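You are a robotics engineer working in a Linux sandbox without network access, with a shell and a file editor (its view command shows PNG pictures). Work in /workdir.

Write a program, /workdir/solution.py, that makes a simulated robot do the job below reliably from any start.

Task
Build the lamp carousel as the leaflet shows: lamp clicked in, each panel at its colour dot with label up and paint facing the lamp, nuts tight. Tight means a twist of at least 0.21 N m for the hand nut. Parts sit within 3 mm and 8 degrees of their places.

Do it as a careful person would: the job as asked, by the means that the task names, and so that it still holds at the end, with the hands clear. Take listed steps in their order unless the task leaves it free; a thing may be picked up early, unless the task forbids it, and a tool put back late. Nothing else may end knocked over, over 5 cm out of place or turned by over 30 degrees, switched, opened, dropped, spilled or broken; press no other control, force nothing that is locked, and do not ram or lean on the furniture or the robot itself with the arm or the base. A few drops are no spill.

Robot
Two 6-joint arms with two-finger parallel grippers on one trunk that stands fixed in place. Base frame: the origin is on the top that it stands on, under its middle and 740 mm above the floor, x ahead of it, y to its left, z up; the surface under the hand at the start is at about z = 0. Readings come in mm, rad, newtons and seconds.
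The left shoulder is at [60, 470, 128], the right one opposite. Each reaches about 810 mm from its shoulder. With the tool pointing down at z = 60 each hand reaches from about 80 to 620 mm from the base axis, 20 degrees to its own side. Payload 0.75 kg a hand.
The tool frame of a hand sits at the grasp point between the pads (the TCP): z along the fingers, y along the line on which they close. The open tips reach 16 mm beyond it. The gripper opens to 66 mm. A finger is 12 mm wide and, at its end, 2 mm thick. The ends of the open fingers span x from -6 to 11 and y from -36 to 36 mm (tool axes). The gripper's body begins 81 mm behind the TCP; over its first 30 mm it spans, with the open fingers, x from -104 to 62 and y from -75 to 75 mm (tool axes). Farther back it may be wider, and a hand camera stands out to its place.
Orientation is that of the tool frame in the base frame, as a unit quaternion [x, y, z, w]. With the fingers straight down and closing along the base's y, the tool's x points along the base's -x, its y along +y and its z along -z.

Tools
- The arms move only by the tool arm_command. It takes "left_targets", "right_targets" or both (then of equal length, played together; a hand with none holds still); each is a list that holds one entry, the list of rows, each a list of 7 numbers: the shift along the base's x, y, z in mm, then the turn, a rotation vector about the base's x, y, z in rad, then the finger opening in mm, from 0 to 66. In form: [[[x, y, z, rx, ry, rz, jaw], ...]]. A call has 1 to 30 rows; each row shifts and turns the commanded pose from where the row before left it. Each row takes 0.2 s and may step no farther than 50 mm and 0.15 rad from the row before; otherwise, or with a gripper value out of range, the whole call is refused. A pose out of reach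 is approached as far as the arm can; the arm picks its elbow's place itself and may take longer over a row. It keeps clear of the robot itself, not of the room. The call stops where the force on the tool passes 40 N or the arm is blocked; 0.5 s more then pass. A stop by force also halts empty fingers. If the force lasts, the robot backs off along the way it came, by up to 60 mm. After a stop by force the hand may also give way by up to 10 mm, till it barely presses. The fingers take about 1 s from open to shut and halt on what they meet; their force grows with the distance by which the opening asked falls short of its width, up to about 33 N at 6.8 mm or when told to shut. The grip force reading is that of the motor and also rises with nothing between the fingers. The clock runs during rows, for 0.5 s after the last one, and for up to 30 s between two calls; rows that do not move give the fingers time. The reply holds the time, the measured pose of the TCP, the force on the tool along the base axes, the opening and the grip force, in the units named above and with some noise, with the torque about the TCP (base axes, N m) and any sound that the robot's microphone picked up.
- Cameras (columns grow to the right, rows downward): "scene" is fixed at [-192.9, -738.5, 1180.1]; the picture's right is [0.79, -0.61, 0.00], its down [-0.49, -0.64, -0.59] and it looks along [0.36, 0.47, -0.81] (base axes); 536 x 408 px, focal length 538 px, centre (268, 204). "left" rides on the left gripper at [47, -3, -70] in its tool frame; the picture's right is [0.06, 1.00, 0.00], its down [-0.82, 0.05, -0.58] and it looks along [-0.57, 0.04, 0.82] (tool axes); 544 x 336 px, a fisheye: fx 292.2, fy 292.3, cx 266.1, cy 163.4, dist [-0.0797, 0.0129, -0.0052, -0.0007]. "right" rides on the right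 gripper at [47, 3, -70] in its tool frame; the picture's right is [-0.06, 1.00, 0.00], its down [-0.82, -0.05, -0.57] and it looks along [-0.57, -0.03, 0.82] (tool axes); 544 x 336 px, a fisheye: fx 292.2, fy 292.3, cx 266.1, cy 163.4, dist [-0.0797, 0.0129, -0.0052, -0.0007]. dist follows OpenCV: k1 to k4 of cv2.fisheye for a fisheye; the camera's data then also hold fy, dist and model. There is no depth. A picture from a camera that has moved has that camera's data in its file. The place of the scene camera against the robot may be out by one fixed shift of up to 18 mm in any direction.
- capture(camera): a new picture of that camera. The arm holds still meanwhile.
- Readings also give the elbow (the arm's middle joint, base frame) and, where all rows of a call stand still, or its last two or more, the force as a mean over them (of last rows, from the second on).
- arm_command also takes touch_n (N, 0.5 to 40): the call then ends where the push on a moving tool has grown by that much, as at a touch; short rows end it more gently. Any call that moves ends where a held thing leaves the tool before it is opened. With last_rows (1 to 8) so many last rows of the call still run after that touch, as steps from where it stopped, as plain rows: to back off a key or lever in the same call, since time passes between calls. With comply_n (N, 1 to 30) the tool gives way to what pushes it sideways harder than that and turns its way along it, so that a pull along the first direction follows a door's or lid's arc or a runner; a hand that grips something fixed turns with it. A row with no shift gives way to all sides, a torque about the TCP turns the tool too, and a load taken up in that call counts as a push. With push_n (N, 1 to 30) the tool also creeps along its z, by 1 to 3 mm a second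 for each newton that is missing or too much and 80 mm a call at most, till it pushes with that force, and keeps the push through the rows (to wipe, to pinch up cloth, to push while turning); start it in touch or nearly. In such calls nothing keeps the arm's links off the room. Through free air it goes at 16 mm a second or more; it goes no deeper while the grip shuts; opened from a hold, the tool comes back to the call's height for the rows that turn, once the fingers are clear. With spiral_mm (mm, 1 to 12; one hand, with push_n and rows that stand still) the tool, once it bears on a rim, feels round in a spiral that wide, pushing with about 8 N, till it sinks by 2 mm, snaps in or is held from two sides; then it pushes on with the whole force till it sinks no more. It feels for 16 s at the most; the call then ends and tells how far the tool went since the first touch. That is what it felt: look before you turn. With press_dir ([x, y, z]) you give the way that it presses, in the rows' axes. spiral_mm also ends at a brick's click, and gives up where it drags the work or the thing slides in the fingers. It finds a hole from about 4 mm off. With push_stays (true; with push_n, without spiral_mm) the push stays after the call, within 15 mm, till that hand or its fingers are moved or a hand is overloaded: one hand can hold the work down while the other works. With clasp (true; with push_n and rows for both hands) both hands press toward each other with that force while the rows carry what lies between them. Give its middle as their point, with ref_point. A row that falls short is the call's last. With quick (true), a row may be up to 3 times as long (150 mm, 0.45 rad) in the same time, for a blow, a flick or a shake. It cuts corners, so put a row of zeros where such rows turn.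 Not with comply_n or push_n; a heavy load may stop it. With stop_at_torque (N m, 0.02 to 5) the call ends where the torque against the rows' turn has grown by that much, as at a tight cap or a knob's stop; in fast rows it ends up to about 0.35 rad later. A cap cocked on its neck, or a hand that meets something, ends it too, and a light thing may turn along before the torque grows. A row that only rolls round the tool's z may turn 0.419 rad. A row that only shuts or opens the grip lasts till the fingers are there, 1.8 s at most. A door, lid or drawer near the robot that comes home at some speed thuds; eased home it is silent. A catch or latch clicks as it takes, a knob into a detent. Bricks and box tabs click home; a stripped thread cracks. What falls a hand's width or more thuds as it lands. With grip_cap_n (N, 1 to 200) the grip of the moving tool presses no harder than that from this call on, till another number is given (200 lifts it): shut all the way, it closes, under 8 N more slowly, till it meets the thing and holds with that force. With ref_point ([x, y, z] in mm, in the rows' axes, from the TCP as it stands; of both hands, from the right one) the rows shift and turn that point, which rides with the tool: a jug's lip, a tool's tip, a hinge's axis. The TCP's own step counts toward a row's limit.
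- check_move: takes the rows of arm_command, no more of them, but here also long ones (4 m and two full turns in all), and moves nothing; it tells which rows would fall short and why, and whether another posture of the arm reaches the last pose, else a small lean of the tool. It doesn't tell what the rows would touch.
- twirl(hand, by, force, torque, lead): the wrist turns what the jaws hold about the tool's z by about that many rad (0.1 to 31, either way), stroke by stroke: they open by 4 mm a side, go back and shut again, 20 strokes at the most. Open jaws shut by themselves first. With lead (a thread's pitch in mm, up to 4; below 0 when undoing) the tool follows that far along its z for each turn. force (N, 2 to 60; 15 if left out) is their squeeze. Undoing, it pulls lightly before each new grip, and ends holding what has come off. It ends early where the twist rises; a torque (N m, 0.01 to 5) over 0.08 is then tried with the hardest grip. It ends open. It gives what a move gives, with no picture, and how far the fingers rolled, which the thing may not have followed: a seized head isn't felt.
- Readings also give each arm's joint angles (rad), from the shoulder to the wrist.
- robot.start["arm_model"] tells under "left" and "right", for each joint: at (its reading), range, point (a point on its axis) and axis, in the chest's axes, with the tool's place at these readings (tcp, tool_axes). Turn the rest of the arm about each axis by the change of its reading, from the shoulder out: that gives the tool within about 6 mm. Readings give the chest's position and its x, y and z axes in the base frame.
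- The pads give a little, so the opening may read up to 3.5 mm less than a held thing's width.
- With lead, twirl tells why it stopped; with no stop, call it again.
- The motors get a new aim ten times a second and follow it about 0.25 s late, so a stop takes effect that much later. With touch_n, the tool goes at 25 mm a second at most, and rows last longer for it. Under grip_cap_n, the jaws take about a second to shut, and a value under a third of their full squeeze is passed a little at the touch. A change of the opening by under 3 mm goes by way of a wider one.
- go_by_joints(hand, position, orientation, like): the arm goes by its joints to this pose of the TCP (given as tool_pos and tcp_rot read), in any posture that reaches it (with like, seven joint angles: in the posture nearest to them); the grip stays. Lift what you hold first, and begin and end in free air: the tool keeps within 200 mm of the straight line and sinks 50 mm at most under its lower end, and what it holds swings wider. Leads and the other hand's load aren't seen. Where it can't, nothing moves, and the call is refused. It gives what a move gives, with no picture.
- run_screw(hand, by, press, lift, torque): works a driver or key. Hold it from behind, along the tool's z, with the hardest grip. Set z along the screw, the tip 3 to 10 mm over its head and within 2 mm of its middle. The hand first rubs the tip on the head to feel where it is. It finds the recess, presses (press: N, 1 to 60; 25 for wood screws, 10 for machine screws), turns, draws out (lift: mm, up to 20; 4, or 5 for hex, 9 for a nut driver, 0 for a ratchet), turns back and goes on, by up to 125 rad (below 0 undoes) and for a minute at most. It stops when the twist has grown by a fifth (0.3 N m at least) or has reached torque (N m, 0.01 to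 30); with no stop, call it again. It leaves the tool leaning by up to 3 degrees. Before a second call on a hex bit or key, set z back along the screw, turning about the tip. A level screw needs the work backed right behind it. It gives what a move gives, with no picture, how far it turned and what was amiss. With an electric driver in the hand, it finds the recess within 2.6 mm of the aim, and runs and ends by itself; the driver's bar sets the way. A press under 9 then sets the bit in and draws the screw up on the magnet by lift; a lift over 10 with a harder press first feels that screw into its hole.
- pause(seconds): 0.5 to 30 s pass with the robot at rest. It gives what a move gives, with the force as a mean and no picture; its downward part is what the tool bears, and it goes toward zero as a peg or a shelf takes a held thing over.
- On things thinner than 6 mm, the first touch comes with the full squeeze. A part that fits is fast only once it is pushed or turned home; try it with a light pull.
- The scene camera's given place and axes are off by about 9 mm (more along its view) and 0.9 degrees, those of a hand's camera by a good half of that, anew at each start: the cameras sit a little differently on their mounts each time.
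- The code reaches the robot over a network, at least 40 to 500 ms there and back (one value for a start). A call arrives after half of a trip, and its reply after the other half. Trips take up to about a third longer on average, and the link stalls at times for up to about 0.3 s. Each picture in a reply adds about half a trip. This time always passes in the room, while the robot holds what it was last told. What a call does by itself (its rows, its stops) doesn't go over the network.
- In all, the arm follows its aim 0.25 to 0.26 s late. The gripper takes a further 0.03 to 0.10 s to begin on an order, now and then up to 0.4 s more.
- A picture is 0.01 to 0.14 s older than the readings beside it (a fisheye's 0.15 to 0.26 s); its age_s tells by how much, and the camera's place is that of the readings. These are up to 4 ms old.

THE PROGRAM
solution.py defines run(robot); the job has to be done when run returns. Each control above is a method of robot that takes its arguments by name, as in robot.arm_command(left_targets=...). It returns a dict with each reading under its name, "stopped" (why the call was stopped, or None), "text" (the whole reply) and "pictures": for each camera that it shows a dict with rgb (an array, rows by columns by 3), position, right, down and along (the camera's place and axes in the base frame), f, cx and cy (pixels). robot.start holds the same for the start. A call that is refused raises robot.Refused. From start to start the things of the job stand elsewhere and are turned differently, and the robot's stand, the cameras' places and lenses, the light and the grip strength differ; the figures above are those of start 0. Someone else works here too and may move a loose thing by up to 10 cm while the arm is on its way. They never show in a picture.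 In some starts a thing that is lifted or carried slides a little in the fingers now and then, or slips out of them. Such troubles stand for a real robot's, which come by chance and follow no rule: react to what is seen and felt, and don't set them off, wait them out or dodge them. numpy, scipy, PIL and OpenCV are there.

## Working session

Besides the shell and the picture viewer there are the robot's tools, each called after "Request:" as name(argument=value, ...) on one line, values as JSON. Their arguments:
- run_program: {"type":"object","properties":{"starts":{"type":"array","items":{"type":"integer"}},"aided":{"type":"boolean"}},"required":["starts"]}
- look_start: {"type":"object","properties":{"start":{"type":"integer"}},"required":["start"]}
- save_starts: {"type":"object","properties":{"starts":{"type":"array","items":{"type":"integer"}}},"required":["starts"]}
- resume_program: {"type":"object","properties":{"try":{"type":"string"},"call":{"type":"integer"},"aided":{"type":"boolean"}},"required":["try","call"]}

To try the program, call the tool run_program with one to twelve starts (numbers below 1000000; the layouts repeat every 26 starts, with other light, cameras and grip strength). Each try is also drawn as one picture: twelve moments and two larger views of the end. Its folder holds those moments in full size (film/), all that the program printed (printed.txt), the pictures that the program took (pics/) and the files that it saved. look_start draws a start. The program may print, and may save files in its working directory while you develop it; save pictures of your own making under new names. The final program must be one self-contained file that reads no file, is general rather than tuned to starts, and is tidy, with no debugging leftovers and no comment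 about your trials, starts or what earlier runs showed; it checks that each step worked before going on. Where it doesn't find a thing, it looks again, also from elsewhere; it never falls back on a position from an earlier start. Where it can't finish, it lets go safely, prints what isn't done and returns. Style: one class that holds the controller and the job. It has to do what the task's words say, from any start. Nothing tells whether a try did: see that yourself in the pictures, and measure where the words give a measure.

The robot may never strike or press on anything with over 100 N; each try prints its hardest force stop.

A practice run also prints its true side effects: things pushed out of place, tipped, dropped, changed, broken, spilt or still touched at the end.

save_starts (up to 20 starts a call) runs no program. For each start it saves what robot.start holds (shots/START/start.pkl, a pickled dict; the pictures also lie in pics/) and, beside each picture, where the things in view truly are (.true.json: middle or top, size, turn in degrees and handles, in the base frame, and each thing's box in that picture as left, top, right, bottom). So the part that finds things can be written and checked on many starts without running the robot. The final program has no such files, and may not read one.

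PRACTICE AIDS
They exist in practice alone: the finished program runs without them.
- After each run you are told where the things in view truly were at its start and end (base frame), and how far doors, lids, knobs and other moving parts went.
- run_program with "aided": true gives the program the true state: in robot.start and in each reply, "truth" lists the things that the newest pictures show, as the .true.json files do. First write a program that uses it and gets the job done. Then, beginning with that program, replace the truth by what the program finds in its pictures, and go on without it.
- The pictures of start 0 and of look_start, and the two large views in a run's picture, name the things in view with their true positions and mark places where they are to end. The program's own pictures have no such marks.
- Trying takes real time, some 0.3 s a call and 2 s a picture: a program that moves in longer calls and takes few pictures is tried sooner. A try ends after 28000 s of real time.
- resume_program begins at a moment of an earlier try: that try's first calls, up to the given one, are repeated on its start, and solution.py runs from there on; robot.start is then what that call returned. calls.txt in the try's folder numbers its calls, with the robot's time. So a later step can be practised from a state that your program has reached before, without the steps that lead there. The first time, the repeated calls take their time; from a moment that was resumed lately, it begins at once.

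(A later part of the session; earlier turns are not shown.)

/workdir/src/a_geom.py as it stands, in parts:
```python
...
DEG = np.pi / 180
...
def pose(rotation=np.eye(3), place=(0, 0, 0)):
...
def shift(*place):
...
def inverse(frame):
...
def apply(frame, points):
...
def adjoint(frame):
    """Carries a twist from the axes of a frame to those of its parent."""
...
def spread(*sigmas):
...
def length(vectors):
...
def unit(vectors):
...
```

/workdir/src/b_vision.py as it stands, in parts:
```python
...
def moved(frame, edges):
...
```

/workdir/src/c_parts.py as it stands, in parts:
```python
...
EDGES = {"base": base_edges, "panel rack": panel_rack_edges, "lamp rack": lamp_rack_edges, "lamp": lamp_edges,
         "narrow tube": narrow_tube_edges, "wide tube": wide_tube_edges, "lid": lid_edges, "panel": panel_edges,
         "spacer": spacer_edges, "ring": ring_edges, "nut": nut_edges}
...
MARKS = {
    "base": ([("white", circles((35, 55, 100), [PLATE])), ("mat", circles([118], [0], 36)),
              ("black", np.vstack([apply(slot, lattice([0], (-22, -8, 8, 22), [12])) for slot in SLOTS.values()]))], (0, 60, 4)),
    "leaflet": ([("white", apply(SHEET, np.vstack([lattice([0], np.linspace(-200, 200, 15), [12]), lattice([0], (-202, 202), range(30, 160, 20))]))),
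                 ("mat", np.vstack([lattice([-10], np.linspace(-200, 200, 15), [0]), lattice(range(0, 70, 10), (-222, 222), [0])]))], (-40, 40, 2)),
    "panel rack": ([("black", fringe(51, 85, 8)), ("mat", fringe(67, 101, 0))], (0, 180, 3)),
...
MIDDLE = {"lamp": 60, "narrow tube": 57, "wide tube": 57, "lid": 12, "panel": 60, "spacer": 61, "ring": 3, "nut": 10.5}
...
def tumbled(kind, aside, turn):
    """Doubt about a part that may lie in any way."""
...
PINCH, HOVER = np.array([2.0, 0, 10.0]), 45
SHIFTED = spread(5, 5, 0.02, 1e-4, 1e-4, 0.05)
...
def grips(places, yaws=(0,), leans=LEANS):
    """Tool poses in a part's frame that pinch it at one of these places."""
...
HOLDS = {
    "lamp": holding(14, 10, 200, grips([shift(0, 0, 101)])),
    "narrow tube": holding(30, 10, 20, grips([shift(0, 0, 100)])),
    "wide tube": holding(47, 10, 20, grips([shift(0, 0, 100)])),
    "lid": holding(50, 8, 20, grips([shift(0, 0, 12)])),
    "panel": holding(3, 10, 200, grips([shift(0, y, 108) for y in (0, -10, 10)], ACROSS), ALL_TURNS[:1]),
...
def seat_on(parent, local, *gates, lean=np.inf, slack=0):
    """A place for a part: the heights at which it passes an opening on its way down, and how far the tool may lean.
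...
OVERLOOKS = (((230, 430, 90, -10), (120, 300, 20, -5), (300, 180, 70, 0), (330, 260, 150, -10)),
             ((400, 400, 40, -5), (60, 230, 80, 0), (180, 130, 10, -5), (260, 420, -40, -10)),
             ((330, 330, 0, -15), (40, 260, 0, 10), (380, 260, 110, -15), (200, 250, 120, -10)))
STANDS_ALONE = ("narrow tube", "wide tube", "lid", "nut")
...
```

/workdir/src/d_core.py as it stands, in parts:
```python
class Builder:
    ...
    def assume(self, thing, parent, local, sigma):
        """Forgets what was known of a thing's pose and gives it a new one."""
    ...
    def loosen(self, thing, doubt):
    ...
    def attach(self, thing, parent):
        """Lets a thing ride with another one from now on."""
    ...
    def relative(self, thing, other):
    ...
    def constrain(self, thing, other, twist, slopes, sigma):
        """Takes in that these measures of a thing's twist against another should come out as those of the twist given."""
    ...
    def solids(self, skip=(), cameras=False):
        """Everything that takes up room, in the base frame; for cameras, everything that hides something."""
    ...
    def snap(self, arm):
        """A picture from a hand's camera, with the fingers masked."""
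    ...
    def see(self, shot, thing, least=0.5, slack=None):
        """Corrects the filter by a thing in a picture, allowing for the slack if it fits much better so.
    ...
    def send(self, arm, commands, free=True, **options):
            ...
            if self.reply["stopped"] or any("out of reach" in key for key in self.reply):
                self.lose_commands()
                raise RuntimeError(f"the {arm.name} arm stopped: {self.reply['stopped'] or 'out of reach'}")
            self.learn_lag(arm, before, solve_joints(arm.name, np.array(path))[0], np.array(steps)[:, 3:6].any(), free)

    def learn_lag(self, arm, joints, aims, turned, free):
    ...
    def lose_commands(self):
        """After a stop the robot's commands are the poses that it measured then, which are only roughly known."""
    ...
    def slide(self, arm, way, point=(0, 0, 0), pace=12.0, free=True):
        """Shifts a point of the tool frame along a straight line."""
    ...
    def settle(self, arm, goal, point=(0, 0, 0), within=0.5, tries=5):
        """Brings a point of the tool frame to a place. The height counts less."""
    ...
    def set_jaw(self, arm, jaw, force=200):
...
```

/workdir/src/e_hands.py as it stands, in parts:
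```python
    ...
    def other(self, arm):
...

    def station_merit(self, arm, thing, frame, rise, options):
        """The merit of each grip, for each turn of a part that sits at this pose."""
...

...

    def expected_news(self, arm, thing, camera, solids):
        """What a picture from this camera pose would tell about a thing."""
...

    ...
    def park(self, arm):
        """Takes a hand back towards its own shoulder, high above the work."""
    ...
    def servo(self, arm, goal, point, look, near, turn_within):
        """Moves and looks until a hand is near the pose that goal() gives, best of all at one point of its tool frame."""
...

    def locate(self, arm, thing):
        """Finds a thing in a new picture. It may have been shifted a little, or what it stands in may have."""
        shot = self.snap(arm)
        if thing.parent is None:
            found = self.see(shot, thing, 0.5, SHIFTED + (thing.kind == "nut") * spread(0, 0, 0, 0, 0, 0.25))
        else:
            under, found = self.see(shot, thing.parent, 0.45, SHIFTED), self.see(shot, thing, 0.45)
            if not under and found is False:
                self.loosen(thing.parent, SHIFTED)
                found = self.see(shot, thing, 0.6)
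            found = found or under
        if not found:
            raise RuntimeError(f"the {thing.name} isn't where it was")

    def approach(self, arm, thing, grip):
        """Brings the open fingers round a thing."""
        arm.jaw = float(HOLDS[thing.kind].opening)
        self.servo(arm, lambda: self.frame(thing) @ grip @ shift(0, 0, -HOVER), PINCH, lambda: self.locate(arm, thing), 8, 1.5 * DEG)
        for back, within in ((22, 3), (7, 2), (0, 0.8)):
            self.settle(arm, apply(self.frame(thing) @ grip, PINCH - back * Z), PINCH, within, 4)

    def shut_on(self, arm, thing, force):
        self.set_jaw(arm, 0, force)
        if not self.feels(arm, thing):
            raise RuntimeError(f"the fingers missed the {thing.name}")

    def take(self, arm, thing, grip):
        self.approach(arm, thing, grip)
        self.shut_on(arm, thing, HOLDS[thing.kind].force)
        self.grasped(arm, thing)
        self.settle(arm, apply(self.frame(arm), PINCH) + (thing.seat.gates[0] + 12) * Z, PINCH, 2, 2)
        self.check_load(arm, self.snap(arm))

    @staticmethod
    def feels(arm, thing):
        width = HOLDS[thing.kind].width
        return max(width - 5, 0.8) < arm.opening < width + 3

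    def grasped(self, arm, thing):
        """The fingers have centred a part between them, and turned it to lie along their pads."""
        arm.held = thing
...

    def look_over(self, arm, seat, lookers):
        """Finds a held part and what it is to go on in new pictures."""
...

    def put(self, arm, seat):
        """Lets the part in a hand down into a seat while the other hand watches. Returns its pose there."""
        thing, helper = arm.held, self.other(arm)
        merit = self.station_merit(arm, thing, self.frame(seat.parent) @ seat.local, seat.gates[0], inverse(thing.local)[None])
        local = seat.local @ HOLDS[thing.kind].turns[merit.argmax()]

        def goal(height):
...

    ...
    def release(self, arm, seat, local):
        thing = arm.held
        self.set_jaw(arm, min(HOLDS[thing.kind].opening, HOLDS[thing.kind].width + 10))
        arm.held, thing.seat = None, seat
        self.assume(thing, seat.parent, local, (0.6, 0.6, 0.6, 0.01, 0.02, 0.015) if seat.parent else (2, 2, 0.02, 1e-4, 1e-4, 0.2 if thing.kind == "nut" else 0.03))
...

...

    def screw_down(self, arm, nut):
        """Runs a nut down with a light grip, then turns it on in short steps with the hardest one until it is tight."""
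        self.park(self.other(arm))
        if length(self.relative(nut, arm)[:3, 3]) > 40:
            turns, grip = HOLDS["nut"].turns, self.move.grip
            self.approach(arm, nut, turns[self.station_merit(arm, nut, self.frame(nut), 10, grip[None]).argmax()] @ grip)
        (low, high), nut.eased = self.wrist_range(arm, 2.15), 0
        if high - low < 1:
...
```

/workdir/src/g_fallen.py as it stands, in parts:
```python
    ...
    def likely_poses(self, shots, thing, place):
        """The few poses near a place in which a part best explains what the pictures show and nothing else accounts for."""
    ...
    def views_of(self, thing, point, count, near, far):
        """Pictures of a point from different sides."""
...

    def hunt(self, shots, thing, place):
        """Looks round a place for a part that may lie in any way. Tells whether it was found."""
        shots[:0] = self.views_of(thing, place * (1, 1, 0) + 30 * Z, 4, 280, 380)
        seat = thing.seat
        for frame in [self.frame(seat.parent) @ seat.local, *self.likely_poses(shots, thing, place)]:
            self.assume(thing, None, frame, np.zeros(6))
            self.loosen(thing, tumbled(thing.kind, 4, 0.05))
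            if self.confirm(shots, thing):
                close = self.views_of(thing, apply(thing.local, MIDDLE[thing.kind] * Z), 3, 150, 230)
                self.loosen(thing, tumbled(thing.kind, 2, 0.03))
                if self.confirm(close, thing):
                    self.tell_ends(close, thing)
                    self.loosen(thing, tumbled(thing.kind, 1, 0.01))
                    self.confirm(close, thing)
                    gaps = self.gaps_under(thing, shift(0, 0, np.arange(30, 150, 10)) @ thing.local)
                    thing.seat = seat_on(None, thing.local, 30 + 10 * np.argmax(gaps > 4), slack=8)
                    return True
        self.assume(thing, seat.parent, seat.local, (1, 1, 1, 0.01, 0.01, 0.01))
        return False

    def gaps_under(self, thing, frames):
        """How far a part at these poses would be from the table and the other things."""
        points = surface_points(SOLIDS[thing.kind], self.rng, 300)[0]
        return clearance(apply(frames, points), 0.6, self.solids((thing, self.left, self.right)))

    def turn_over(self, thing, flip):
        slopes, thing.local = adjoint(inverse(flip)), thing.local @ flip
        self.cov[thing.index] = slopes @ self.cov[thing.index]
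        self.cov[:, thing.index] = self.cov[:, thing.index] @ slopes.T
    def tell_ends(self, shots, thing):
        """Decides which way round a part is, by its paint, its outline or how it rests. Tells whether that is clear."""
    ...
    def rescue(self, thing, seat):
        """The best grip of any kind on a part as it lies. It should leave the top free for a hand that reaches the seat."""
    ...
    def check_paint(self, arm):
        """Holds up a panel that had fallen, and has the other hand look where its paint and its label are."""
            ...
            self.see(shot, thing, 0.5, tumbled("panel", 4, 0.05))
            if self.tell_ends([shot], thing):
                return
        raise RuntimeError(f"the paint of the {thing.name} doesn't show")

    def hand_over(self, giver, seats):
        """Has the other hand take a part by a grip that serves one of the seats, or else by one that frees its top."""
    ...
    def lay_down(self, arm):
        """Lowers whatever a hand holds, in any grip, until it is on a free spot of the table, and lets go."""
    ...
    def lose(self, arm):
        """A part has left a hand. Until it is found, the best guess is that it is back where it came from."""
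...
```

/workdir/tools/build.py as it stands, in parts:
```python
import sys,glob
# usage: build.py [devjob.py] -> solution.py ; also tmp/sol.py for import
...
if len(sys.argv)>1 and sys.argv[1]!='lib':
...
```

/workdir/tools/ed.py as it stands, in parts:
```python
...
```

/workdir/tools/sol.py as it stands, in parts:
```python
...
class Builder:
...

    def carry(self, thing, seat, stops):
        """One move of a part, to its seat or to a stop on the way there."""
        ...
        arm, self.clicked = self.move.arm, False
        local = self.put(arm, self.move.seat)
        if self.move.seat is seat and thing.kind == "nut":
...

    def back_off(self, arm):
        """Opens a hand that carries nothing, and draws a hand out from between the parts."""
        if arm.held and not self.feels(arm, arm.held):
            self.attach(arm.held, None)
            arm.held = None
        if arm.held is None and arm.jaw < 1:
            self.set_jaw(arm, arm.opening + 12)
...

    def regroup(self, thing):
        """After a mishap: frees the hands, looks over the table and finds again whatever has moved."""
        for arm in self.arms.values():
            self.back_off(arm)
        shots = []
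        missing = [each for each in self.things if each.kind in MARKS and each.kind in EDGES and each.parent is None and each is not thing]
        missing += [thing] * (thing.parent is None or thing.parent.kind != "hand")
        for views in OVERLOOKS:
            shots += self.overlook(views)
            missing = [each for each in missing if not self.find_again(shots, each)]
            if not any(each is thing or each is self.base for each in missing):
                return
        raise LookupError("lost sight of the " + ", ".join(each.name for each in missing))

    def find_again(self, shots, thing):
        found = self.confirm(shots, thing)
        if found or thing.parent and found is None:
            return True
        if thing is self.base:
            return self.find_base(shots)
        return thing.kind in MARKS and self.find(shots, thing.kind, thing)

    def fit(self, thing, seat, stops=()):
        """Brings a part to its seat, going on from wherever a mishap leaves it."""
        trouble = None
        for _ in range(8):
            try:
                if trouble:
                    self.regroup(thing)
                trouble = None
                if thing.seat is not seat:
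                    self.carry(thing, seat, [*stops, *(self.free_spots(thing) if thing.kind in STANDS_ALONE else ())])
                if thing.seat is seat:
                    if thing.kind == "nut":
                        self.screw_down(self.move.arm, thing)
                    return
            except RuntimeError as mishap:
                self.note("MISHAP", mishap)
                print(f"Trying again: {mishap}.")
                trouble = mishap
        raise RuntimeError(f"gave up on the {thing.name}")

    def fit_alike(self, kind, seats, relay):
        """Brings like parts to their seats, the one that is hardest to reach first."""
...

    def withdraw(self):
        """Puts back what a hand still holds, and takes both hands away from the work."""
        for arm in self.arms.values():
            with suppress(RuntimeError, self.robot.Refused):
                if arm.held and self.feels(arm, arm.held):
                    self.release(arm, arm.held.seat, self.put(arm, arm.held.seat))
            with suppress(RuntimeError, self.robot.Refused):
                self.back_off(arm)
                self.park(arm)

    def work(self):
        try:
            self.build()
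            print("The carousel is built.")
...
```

```bash
cd /workdir; cat >> tools/ed.py <<'E'
GF='/workdir/src/g_fallen.py'
E
cat > tmp/e.py <<'E'
from ed import *
# ---- d_core
sub(D,'''                self.lose_commands()
                raise RuntimeError(f"the {arm.name} arm stopped''','''                self.lose_commands()
                if arm.held and "left the tool" in str(self.reply["stopped"]):
                    self.lose(arm)
                raise RuntimeError(f"the {arm.name} arm stopped''')
sub(D,'''                return False
            raise RuntimeError(f"the {arm.name} arm has no free way")''','''                return False
            self.misfits.append((arm.name, tool))
            raise RuntimeError(f"the {arm.name} arm has no free way")''')
# ---- e_hands
between(E_,'    def station_merit(','    def expected_news(','''    def seat_merit(self, arm, thing, seat, options=None):
        """The merit of each of these grips, or of the usual ones, for each turn of a part that sits in a seat."""
        hold = HOLDS[thing.kind]
        options = hold.grips if options is None else options
        tools = self.frame(seat.parent) @ seat.local @ hold.turns[:, None] @ options @ shift(0, 0, -seat.slack)
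        merit = self.merit(arm, tools, seat.gates[0] + 8, min(hold.opening, hold.width + 10), self.solids((thing, self.left, self.right)))
        return merit * np.exp(-(np.arccos(np.clip(-options[:, 2, 2], -1, 1)) / seat.lean) ** 2)

    def plan(self, thing, seat, stops=(), least=0.25):
        """The next move that brings a part to a seat, by way of one of the stops if need be."""
        hold = HOLDS[thing.kind]
        upright = hold.grips[:, 2, 2] ** 2 * np.where(hold.grips[:, 2, 0] > 0.01, 0.9, 1)

        def merits(place):
            return [self.seat_merit(arm, thing, place) for arm in self.arms.values()]

        def hop(start, end, place):
            moves = []
            for arm, here, there in zip(self.arms.values(), start, end):
                merit = np.maximum(here.max(0), 0) * np.maximum(there.max(0), 0) * upright
                best = merit.argmax()
                moves.append(Record(merit=merit[best], arm=arm, hold=hold, grip=hold.turns[here[:, best].argmax()] @ hold.grips[best], seat=place))
            return max(moves, key=lambda move: move.merit)

        start, end = merits(seat_on(None, self.frame(thing), thing.seat.gates[0] + 10, slack=thing.seat.slack)), merits(seat)
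        moves = [hop(start, end, seat)]
        for stop in stops if moves[0].merit < least else ():
            middle = merits(stop)
            moves.append(hop(start, middle, stop))
            moves[-1].merit = 0.6 * min(moves[-1].merit, hop(middle, end, seat).merit)
        return max(moves, key=lambda move: move.merit)

    def destination(self, move, seats):
        """The seat that a part in the hand can go to with the grip as it truly is, the first one for choice, or None."""
        thing, usual, grip = move.arm.held, HOLDS[move.arm.held.kind], inverse(move.arm.held.local)
        if length(apply(grip, PINCH) - apply(move.grip, PINCH)) < 7 and length(grip[2, :3] - move.grip[2, :3]) < 0.15:
            if move.seat:
                return move.seat
            grip = move.grip
        if move.hold.width != usual.width or apply(grip, PINCH)[2] < apply(usual.grips[0], PINCH)[2] - 25:
            return None
        merits = [self.seat_merit(move.arm, thing, seat, grip[None]).max() * (0.4 if k else 1) for k, seat in enumerate(seats)]
        return seats[np.argmax(merits)] if max(merits) > 1e-3 else None

''')
between(E_,'    def locate(','    def look_over(','''    def locate(self, arm, thing):
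        """Finds a thing in a new picture. It may have been shifted a little, or what it stands in may have."""
        shot = self.snap(arm)
        if thing.seat.slack or thing is self.other(arm).held:
            found = self.see(shot, thing, 0.45, tumbled(thing.kind, 4, 0.04))
        elif thing.parent is None:
            found = self.see(shot, thing, 0.5, SHIFTED + (thing.kind == "nut") * spread(0, 0, 0, 0, 0, 0.25))
        else:
            under, found = self.see(shot, thing.parent, 0.45, SHIFTED), self.see(shot, thing, 0.45)
            if not under and found is False:
                self.loosen(thing.parent, SHIFTED)
                found = self.see(shot, thing, 0.6)
            found = found or under
        if not found:
            raise RuntimeError(f"the {thing.name} isn't where it was")

    def approach(self, thing, move):
        """Brings the open fingers round a thing, or as far round a fallen one as the table lets them."""
        arm, blocked = move.arm, thing.seat.slack > 0 and thing.parent is None
        arm.hold, arm.jaw = move.hold, float(move.hold.opening)
        self.servo(arm, lambda: self.frame(thing) @ move.grip @ shift(0, 0, -HOVER), PINCH, lambda: self.locate(arm, thing), 8, 1.5 * DEG)
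        for back, within in ((22, 3), (thing.seat.slack + 1, 0.8)) if blocked else ((22, 3), (7, 2), (0, 0.8)):
            self.settle(arm, apply(self.frame(thing) @ move.grip, PINCH - back * Z), PINCH, within, 4)
        if blocked:
            self.slide(arm, apply(self.frame(thing) @ move.grip, PINCH) - apply(self.frame(arm), PINCH), PINCH, 4, False)

    def shut_on(self, arm, thing, force):
        self.set_jaw(arm, 0, force)
        if not self.feels(arm):
            raise RuntimeError(f"the fingers missed the {thing.name}")

    def take(self, thing, move):
        self.approach(thing, move)
        self.shut_on(move.arm, thing, move.hold.force)
        self.grasped(move.arm, thing)
        self.settle(move.arm, apply(self.frame(move.arm), PINCH) + (thing.seat.gates[0] + 12) * Z, PINCH, 2, 2)
        self.check_load(move.arm, self.snap(move.arm))

    @staticmethod
    def feels(arm):
        return max(arm.hold.width - 5, 0.8) < arm.opening < arm.hold.width + 3

    def grasped(self, arm, thing):
        """The fingers have centred a part between them, and turned it to lie along their pads."""
        arm.held, self.unseen, thin = thing, 0, arm.hold.width < 5
        self.attach(thing, arm)
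        pinch, across = apply(inverse(thing.local), PINCH), thing.local[1, :3]
        middle = pinch * (0, thin, 1) + 85 * unit(pinch * (1, 1, 0)) * (thing.kind == "ring")
        self.loosen(thing, self.play(arm, 0.6, 1.5, 0.012, 0.03) + (thing.kind == "nut") * spread(1, 1, 1, 0, 0, 0.1))
        axes = [Z] + [np.cross(Z, X if thin else unit(middle * (1, 1, 0)))] * (thin or thing.kind == "ring")
        slopes = np.array([np.r_[across, np.cross(middle, across)]] + [np.r_[0, 0, 0, np.cross(axis, across)] for axis in axes])
        miss = np.array([apply(thing.local, middle)[1]] + [axis @ across for axis in axes])
        self.constrain(thing, arm, np.linalg.lstsq(slopes, -miss, rcond=None)[0], slopes, [0.25] + [0.003 if thin else 0.012] * len(axes))

    @staticmethod
    def play(arm, along, across, pitch, roll):
        """Doubt about a held part: shifts along and across the pads, and turns within them and against them."""
        about, loose = adjoint(inverse(arm.held.local) @ pose(place=PINCH)), 0.15 if arm.hold.width < 5 else 1
        return about @ spread(along, loose * across, along, loose * roll, pitch, loose * roll) @ about.T

    def check_load(self, arm, shot):
        """Finds the part that a hand holds in a picture; it may have slid or swung."""
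        if not self.feels(arm):
            raise RuntimeError(f"the {arm.held.name} has slipped out")
        self.loosen(arm.held, self.play(arm, 0.15, 0.1, 0.002, 0.001))
        for least, slack in ((0.45, (3, 0.7, 0.05, 0.01)), (0.5, (4, 0.7, 0.25, 0.01)), (0.6, (4, 3, 0.1, 0.1))):
            found = self.see(shot, arm.held, least, self.play(arm, *slack))
            if found is not False:
                break
        self.unseen = 0 if found else self.unseen + (found is False)
        if self.unseen: self.note("UNSEEN", self.unseen, arm.held.name)
        if self.unseen > 3:
            raise RuntimeError(f"the {arm.held.name} doesn't show in the hand")

''')
sub(E_,'''        merit = self.station_merit(arm, thing, self.frame(seat.parent) @ seat.local, seat.gates[0], inverse(thing.local)[None])
        local = seat.local @ HOLDS[thing.kind].turns[merit.argmax()]
''','''        local = seat.local @ HOLDS[thing.kind].turns[self.seat_merit(arm, thing, seat, inverse(thing.local)[None]).argmax()]
''')
sub(E_,'min(HOLDS[thing.kind].opening, HOLDS[thing.kind].width + 10))\n        arm.held','min(arm.hold.opening, arm.hold.width + 10))\n        arm.held')
sub(E_,'''    def screw_down(self, arm, nut):
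        """Runs a nut down with a light grip, then turns it on in short steps with the hardest one until it is tight."""
        self.park(self.other(arm))
        if length(self.relative(nut, arm)[:3, 3]) > 40:
            turns, grip = HOLDS["nut"].turns, self.move.grip
            self.approach(arm, nut, turns[self.station_merit(arm, nut, self.frame(nut), 10, grip[None]).argmax()] @ grip)
''','''    def screw_down(self, nut, move):
        """Runs a nut down with a light grip, then turns it on in short steps with the hardest one until it is tight."""
        arm = move.arm
        self.park(self.other(arm))
        if length(self.relative(nut, arm)[:3, 3]) > 40:
            merit = self.seat_merit(arm, nut, seat_on(None, self.frame(nut), 2), move.grip[None])
            move.grip = HOLDS["nut"].turns[merit.argmax()] @ move.grip
            self.approach(nut, move)
''')
# ---- g_fallen
between(GF,'    def hunt(','    def gaps_under(','''    def hunt(self, shots, thing, place):
        """Looks round a place for a part that may lie in any way. Tells whether it was found."""
        shots[:0] = self.views_of(thing, place * (1, 1, 0) + 30 * Z, 4, 280, 380)
        parent, local, ends = thing.parent, thing.local, np.array([0 * Z, 2 * MIDDLE[thing.kind] * Z])
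        for frame in [self.frame(thing), *self.likely_poses(shots, thing, place)]:
            self.assume(thing, None, frame, np.zeros(6))
            self.loosen(thing, tumbled(thing.kind, 4, 0.05))
            if not self.confirm(shots, thing):
                continue
            close = self.views_of(thing, apply(thing.local, MIDDLE[thing.kind] * Z), 3, 150, 230)
            self.loosen(thing, tumbled(thing.kind, 2, 0.03))
            if not self.confirm(close, thing):
                continue
            if parent and (length(apply(thing.local, ends) - apply(self.frame(parent) @ local, ends)) < (3, 7)).all():
                self.attach(thing, parent)
                return True
            self.tell_ends(close, thing)
            self.loosen(thing, tumbled(thing.kind, 1, 0.01))
            self.confirm(close, thing)
            gaps = self.gaps_under(thing, shift(0, 0, np.arange(30, 150, 10)) @ thing.local)
            thing.seat = seat_on(None, thing.local, 30 + 10 * np.argmax(gaps > 4), slack=8)
            self.note("FALLEN", thing.name, apply(thing.local, MIDDLE[thing.kind] * Z).round(1), "z axis", thing.local[:3, 2], "x axis", thing.local[:3, 0], "gate", thing.seat.gates)
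            self.real(thing)
            return True
        self.assume(thing, parent, local, (1, 1, 1, 0.01, 0.01, 0.01))
        return False

''')
sub(GF,'''            if self.tell_ends([shot], thing):
                return
''','''            if self.tell_ends([shot], thing):
                self.move.grip, self.move.seat = inverse(thing.local), None
                return
''')
# ---- g_job
between(G,'    def carry(','        local = self.put(arm','''    def fetch(self, thing, seat, stops):
        """Gets a part into a hand, by a grip with which it can go to its seat or to one of the stops."""
        if not any(arm.held is thing for arm in self.arms.values()):
            self.move = self.plan(thing, seat, stops)
            if self.move.merit < 0.01 and thing.seat.slack:
                self.move = max(self.move, self.rescue(thing, seat), key=lambda move: move.merit)
            self.note("===", thing.name, self.move.arm.name, "merit", round(self.move.merit, 3), "lean", round(np.arccos(-self.move.grip[2, 2] * 0.99999) / DEG), "final" if self.move.seat is seat else "relay" if self.move.seat else "rescue", apply(self.move.grip, PINCH))
            if self.move.merit <= 0:
                raise RuntimeError(f"no grip brings the {thing.name} to its place")
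            self.park(self.other(self.move.arm))
            self.take(thing, self.move)
            if thing.kind == "panel" and thing.seat.slack:
                self.check_paint(self.move.arm)
        for _ in range(4):
            self.move.seat = self.destination(self.move, [seat, *stops])
            if self.move.seat:
                return
            self.hand_over(self.move.arm, [seat, *stops])
        self.lay_down(self.move.arm)
        raise RuntimeError(f"no hand got a good hold of the {thing.name}")

    def carry(self, thing, seat, stops):
        """One move of a part, to its seat or to a stop on the way there."""
        self.fetch(thing, seat, stops)
        arm, self.clicked = self.move.arm, False
''')
between(G,'    def back_off(','        if arm.held is None and arm.jaw < 1','''    def back_off(self, arm):
        """Opens a hand that carries nothing, and draws a hand out from between the parts."""
        if arm.held and not self.feels(arm):
            self.lose(arm)
''')
between(G,'    def regroup(','    def fit_alike(','''    def regroup(self, thing):
        """After a mishap: frees the hands, looks over the table and finds again whatever has moved."""
        for arm in self.arms.values():
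            self.back_off(arm)
        shots = []
        missing = [each for each in self.things if each.kind in MARKS and each.kind in EDGES and each.parent is None and each is not thing]
        for views in OVERLOOKS:
            shots += self.overlook(views)
            missing = [each for each in missing if not self.find_again(shots, each)]
            if not any(each is self.base for each in missing) and self.recover(shots, thing):
                self.fell_at = None
                return
        raise LookupError(f"lost sight of the {'base' if any(each is self.base for each in missing) else thing.name}")

    def find_again(self, shots, thing):
        if self.confirm(shots, thing):
            return True
        if thing is self.base:
            return self.find_base(shots)
        return thing.kind in MARKS and thing.parent is None and not thing.seat.slack and self.find(shots, thing.kind, thing)

    def recover(self, shots, thing):
        """Makes sure of the part that is wanted, be it in a hand, where it stood, or wherever it has fallen."""
        middle = apply(self.frame(thing), MIDDLE[thing.kind] * Z)
        for arm in self.arms.values():
            if arm.held is thing:
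                if self.unseen < 4 or any(self.see(self.look_at(middle, 170, 280, lambda eye: self.rng.random()), thing, 0.6, self.play(arm, 5, 4, 0.3, 0.2)) for _ in range(3)):
                    self.unseen = 0
                    return True
                self.lay_down(arm)
        if self.fell_at is None:
            return self.find_again(shots, thing) or self.hunt(shots, thing, middle)
        return self.hunt(shots, thing, self.fell_at)

    def fit(self, thing, seat, stops=()):
        """Brings a part to its seat, going on from wherever a mishap leaves it."""
        trouble, self.misfits = None, []
        for _ in range(10):
            try:
                if trouble:
                    self.regroup(thing)
                trouble = None
                if thing.seat is not seat:
                    self.carry(thing, seat, [*stops, *(self.free_spots(thing) if thing.kind in STANDS_ALONE else ())])
                if thing.seat is seat:
                    if thing.kind == "nut":
                        self.screw_down(thing, self.move)
                    return
            except RuntimeError as mishap:
                self.note("MISHAP", mishap)
                print(f"Trying again: {mishap}.")
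                trouble = mishap
                self.misfits += [(arm.name, self.frame(arm)) for arm in self.arms.values() if self.fell_at is None]
        raise RuntimeError(f"gave up on the {thing.name}")

''')
between(G,'    def withdraw(','    def work(','''    def withdraw(self):
        """Puts back or lays down what a hand still holds, and takes both hands away from the work."""
        for arm in self.arms.values():
            with suppress(RuntimeError, self.robot.Refused):
                if arm.held and self.feels(arm) and not arm.held.seat.slack:
                    self.release(arm, arm.held.seat, self.put(arm, arm.held.seat))
            with suppress(RuntimeError, self.robot.Refused):
                self.back_off(arm)
                if arm.held:
                    self.lay_down(arm)
                self.park(arm)

''')
E
PYTHONPATH=tools python3 tmp/e.py; grep -n "station_merit\|feels(arm, " src/*.py tools/*.py; cat tools/layouts.py tools/drops.py; cat tmp/hunt.py | head -40
```

```text
tools/sol.py:1102:    def station_merit(self, arm, thing, frame, rise, options):
tools/sol.py:1115:            return [self.station_merit(arm, thing, self.frame(place.parent) @ place.local, place.gates[0], hold.grips)
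tools/sol.py:1219:        if not self.feels(arm, thing):
tools/sol.py:1230:    def feels(arm, thing):
tools/sol.py:1254:        if not self.feels(arm, arm.held):
tools/sol.py:1273:        merit = self.station_merit(arm, thing, self.frame(seat.parent) @ seat.local, seat.gates[0], inverse(thing.local)[None])
tools/sol.py:1399:            self.approach(arm, nut, turns[self.station_merit(arm, nut, self.frame(nut), 10, grip[None]).argmax()] @ grip)
tools/sol.py:1702:        if arm.held and not self.feels(arm, arm.held):
tools/sol.py:1783:                if arm.held and self.feels(arm, arm.held):
from st import *
import json
def layout(s):
    st=pickle.load(open(f'/workdir/shots/{s}/start.pkl','rb')); th={}
    for c in ['scene','left','right']:
        for t in json.load(open(f'/workdir/shots/{s}/pics/000_{c}.true.json'))['things']: th[(t['name'],tuple(t['centre']))]=t
    return st,list(th.values())
import sys; sys.path.insert(0,'/workdir/tools')
from st import *
import glob,re
Dev.quiet=True
def cases():
    out=[]
    for s in (78,79,81,85,89,95,103):
        run=f'022_start{s}'; ns=sorted(int(f[-8:-4]) for f in glob.glob(f'/workdir/runs/{run}/st/*.pkl')); c=None
        for l in open(f'/workdir/runs/{run}/dev.txt'):
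            m=re.match(r'\[(\d+) \S+ \S+\] (DROP|LANDED|DONE) (.*)',l)
            if not m: continue
            n=int(m[1])
            if m[2]=='DROP':
                g=re.match(r'(.*) (\d+) rows (\d+) from \[(.*)\]',m[3]); c=Record(run=run,name=g[1],index=int(g[2]),at=np.array(g[4].split(),float),n0=n)
            elif m[2]=='LANDED': c.truth=eval(m[3][m[3].index('['):]); c.far=[x for x in ns if c.n0<x<=n]; c.n1=n
            else: c.near=[x for x in ns if c.n1<x<=n]; out.append(c)
    return out
def pic(run,n): return pickle.load(open(f'/workdir/runs/{run}/st/{n:04d}.pkl','rb'))
def around(run,n,p,half=70,sc=2):
    st,name,pc=pic(run,n); b=Dev.__new__(Dev); b.__dict__.update(st)
    u,v=np.clip(project(pc,apply(inverse(b.frame(b.arms[name].camera)),p)),half,(544-half,336-half)).astype(int)
    return cv2.rotate(cv2.resize(pc['rgb'][v-half:v+half,u-half:u+half,::-1],None,fx=sc,fy=sc,interpolation=cv2.INTER_CUBIC),cv2.ROTATE_180)
if __name__=='__main__':
    C=[c for c in cases() if re.search(sys.argv[1],c.name) and c.truth and c.truth[0]['tilt']>10][int(sys.argv[2]):int(sys.argv[3])]
    ims=[];lab=[]
    for c in C:
        t=c.truth[0]
        for n in (c.far[0],c.near[0],c.near[-1]):
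            ims.append(around(c.run,n,np.array(t['centre']),*( (65,2) if n==c.far[0] else (110,1.18)))); lab.append(f"{c.run[9:]}:{n} {c.name[:6]} t{t['tilt']} z{t['centre'][2]:.0f}")
    mont(ims,'/workdir/tmp/m.png',6,labels=lab)
import sys; sys.path.insert(0,'/workdir/tools')
from drops import *
TINTS["pale"]=((-0.45, 1), (0.09, 0.32), (-0.03, 0.2))
TINT_OF={"panel rack":"black","lamp rack":"black","ring stand":"black","nut":"black","ring":"red","spacer":"blue","wide tube":"amber","narrow tube":"glassy"}
def middle_of(kind):
    return shift(0,0,max(s.frame[2,3]+s.half[2] for s in SOLIDS[kind])/2)
def traces(self, shot, thing):
    camera, tints = self.camera_of(shot), tints_of(shot.rgb)
    rows, columns = np.indices(shot.free.shape)[:, 1::3, 1::3]
    points = apply(camera, pixel_rays(shot.lens, np.c_[columns.ravel(), rows.ravel()]))
    own = TINT_OF.get(thing.kind, "pale")
    unlike = [each for each in self.things if TINT_OF.get(each.kind, own) != own]
    depths = [cv2.resize(sight(camera[:3, 3], points, ROBOT_SOLIDS + self.solids((thing, shot.arm, *skip), cameras=True), 2).reshape(rows.shape), shot.free.shape[::-1], interpolation=cv2.INTER_NEAREST) for skip in ((), unlike, [each for each in self.things if each.kind not in ("ring", "leaflet", "wide tube", "spacer")])]
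    colour = np.dstack(tints[1:]) - GREY
    paint = np.exp(-(wrapped(heading(colour) - HUES.get(thing.name.split()[0], 0) * DEG) / 0.4) ** 4) * np.clip((length(colour) - 0.25) / 0.12, 0, 1)
    signs = np.minimum(2 * np.dstack([likeness(tints, own), paint]) - 1, np.where(np.isfinite(np.dstack(depths[1:])), (0.05, 0.05), 1))
    grain = sum(gradient(plane, 1.0) ** 2 for plane in cv2.split(shot.rgb))
    grain = cv2.GaussianBlur(np.dstack([grain.real, grain.imag]) / (abs(grain) + GR)[..., None], (0, 0), BL)
    return np.dstack([np.dstack([signs, grain]) * shot.free[..., None], np.minimum(depths[0], 1e4)]).astype(np.float32)
GR,BL,EW=1.0,1.5,2.0
def hunt(self, shots, thing, around, reach=220):
    views = [(shot, self.camera_of(shot), traces(self, shot, thing)) for shot in shots]
    def signs(points):
        for shot, camera, maps in views:
            local = apply(inverse(camera), points).astype(np.float32)
            pixels = project(shot.lens, local)
            found = sample(maps, pixels)
            yield camera[:3, 3], pixels, found[..., :4] * (length(local) < found[..., 4] + 6)[..., None]
    middle = middle_of(thing.kind)
    solids = placed(inverse(middle), SOLIDS[thing.kind])
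    b = balls(solids); cloud = self.rng.uniform(-1, 1, (40000, 3)) * ((abs(b[:, :3]) + b[:, 3:]).max(0) + 14)
    gap = lambda points: np.min([distance_to(s, points) for s in solids], 0)
    P=60
    skin, halo = cloud[abs(gap(cloud) + 0.6) < 0.6][:P], cloud[gap(cloud) > 9][:20]
    normals = unit(np.stack([gap(skin + 0.1 * axis) - gap(skin - 0.1 * axis) for axis in np.eye(3)], 1))
    corners = np.array([(0, -25, -60), (0, 25, -60), (0, 25, 60), (0, -25, 60)])
    border = np.vstack([np.linspace(corners[k - 1], corners[k], n, endpoint=False) for k, n in enumerate((10, 5, 10, 5))])
    probes = np.vstack([skin, halo] + [border] * (thing.kind == "panel"))
    painted = (thing.kind == "panel") & (normals[:, 0] < -0.5) & (skin[:, 2] < 40)
    mirror = (thing.kind == "panel") & (normals[:, 0] > 0.5)
```

```bash
cd /workdir; python3 tools/build.py lib; sed -n '/^def setup/,$p' tmp/hunt.py; cat tools/st.py; cat tmp/j_drops.py
```

```text
def setup(c, which):
    b,_=load(c.run,which[-1]); b.misfits=[]; shots=[]
    for n in which:
        st,name,pc=pic(c.run,n); arm=b.arms[name]
        s=develop(pc,mat_colour(pc['rgb'],arm.mat)); s.arm=arm; s.joints=[a.joints for a in st['arms'].values()]; s.free&=~b.finger_mask(s,st['arms'][name].opening); s.marks=[]; s.n=n; shots.append(s)
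    return b,shots
if __name__=='__main__':
  known={}
  for c in cases():
    if not re.search(sys.argv[1],c.name+c.run): continue
    b,shots=setup(c,c.far+c.near*int(sys.argv[2])); t=b.things[c.index]; t0=time.process_time()
    for (r,i),f in known.items():
        if r==c.run: b.things[i].local=f
    out=hunt(b,shots,t,c.at)
    res=[]
    for f,s in out:
        ce=(f@middle_of(t.kind))[:3,3]; tr=min(c.truth,key=lambda x:length(ce-x['centre'])) if c.truth else dict(centre=[0,0,0],tilt=0)
        if length(ce-tr['centre'])<20: known.setdefault((c.run,c.index),f)
        res.append(f"s{s:.2f} d{length(ce-tr['centre']):.0f} t{tilt(f)/DEG:.0f}/{tr['tilt']}")
    print(c.run[9:],c.n0,c.name,f'{time.process_time()-t0:.1f}s',' | '.join(res),flush=True)
import os; os.environ['OMP_NUM_THREADS']='1'
from rect import *
from mont import mont
Dev.files=False
def load(run,n,see=()):
    st,name,pic=pickle.load(open(f'/workdir/runs/{run}/st/{n:04d}.pkl','rb'))
    b=Dev.__new__(Dev); b.__dict__.update(st); b.out=None; b.shot=None; b.robot=Record(n=n,t=0)
    s=b.prepare(b.arms[name],pic)
    for t in see: b.see(s,eval('b.'+t))
    return b,s
def log(run): return pickle.load(open(f'/workdir/runs/{run}/log.pkl','rb'))

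NAMES = {'lamp': 'xenon lamp', 'narrow tube': 'narrow filter tube', 'wide tube': 'wide filter tube', 'lid': 'filter lid', 'spacer': 'spacer tube', 'ring': 'top ring', 'nut': 'hand nut'}

def drops(b):
    rng = np.random.default_rng(int(abs(b.robot.start['left_tool_pos'][0] * 1000 + b.robot.start['right_tool_pos'][1] * 77)))
    b.survey()
    panels = [b.named(n)[0] for n in STEPS[4:10]]
    rest = [b.named('lamp')[0], b.named('narrow tube')[0], b.named('wide tube')[0], b.named('lid')[0], *b.named('spacer')[:2], *b.named('nut')[:2]]
    order = [panels[0], rest[0], panels[1], rest[6], rest[1], panels[2], rest[4], rest[2], panels[3], rest[3], panels[4], rest[7], rest[5], b.named('ring')[0]]
    tall = []
    for thing in order:
        if b.robot.n > 385: break
        if any(length(p - b.frame(thing)[:2, 3]) < 80 for p in tall): continue
        seat = seat_on(b.base, SLOTS[thing.name.split()[0]], 16) if thing.kind == 'panel' else seat_on(b.base, shift(0, 0, PLATE), 126 if 'tube' in thing.kind or thing.kind in ('spacer', 'nut', 'lid', 'ring') else 14)
        try:
            move = b.plan(thing, seat, [seat_on(b.base, s, 16) for s in SLOTS.values()] if thing.kind == 'panel' else b.free_spots(thing)[:4] if thing.kind in STANDS_ALONE else ())
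            if move.merit <= 0: b.note('no plan', thing.name); continue
            arm = move.arm; b.park(b.other(arm)); b.take(arm, thing, move.grip)
            merit = b.station_merit(arm, thing, b.frame(move.seat.parent) @ move.seat.local, move.seat.gates[0], inverse(thing.local)[None])
            goal = b.frame(move.seat.parent) @ shift(0, 0, move.seat.gates[0] + 13) @ move.seat.local @ HOLDS[thing.kind].turns[merit.argmax()] @ inverse(thing.local)
            k = int(rng.choice([2, 3, 4, 5, 6, 8, 11])); send = b.send
            b.send = lambda a, c, *x, **y: send(a, c[:k], *x, **y)
            try: b.travel(arm, goal)
            finally: del b.send
            at = b.frame(thing); b.set_jaw(arm, min(66, HOLDS[thing.kind].width + 12)); arm.held = None
            b.assume(thing, None, shift(0, 0, -600), np.zeros(6))
            b.slide(arm, 30 * Z, PINCH); b.robot.pause(seconds=3)
            b.note('DROP', thing.name, b.things.index(thing) if False else [i for i, t in enumerate(b.things) if t is thing][0], 'rows', k, 'from', at[:3, 3].round())
            eyes = []
            def liking(eye, point): return min([length(unit(eye - point) - e) for e in eyes] + [0.7]) + 0.8 * unit(eye - point)[2] * (1 if eyes else 3)
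            def view(point, near, far):
                shot = b.look_at(point, near, far, lambda eye: liking(eye, point)); eyes.append(unit(b.camera_of(shot)[:3, 3] - point))
                for t in b.things:
                    if t.kind in ('base', 'panel rack', 'lamp rack'): b.see(shot, t)
            point = at[:3, 3] * (1, 1, 0) + 20 * Z
            for _ in range(3): view(point, 300, 400)
            tr = b.robot.truth; tr = tr['things'] if isinstance(tr, dict) else tr
            tr = [t for t in tr if t['name'] == (NAMES.get(thing.kind) or thing.name.replace('panel', 'exposure panel'))]
            b.note('LANDED', thing.name, tr)
            if tr and (thing.kind not in ('nut', 'spacer') or tr[0]['tilt'] > 5):
                point = np.array(tr[0]['centre'])
                if tr[0]['foot_top_z'][1] > 60: tall.append(point[:2])
            eyes.clear()
            for _ in range(2): view(point, 170, 260)
            b.note('DONE', thing.name)
        except (RuntimeError, LookupError) as e:
            b.note('MISHAP', e)
            for arm in b.arms.values():
                try:
                    if arm.held: b.set_jaw(arm, 66); b.assume(arm.held, None, shift(0, 0, -600), np.zeros(6)); arm.held = None
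                    b.back_off(arm)
                except RuntimeError: pass

def nuts(b):
    b.to_do = STEPS[10:]; fit = b.regroup
    def regroup(thing):
        if b.robot.n > 430: raise LookupError('out of calls')
        fit(thing)
    b.regroup = regroup; b.work()

def run(robot):
    dev_run(robot, nuts if layout_of(robot) in (6, 9, 14, 20, 24) else drops)
```

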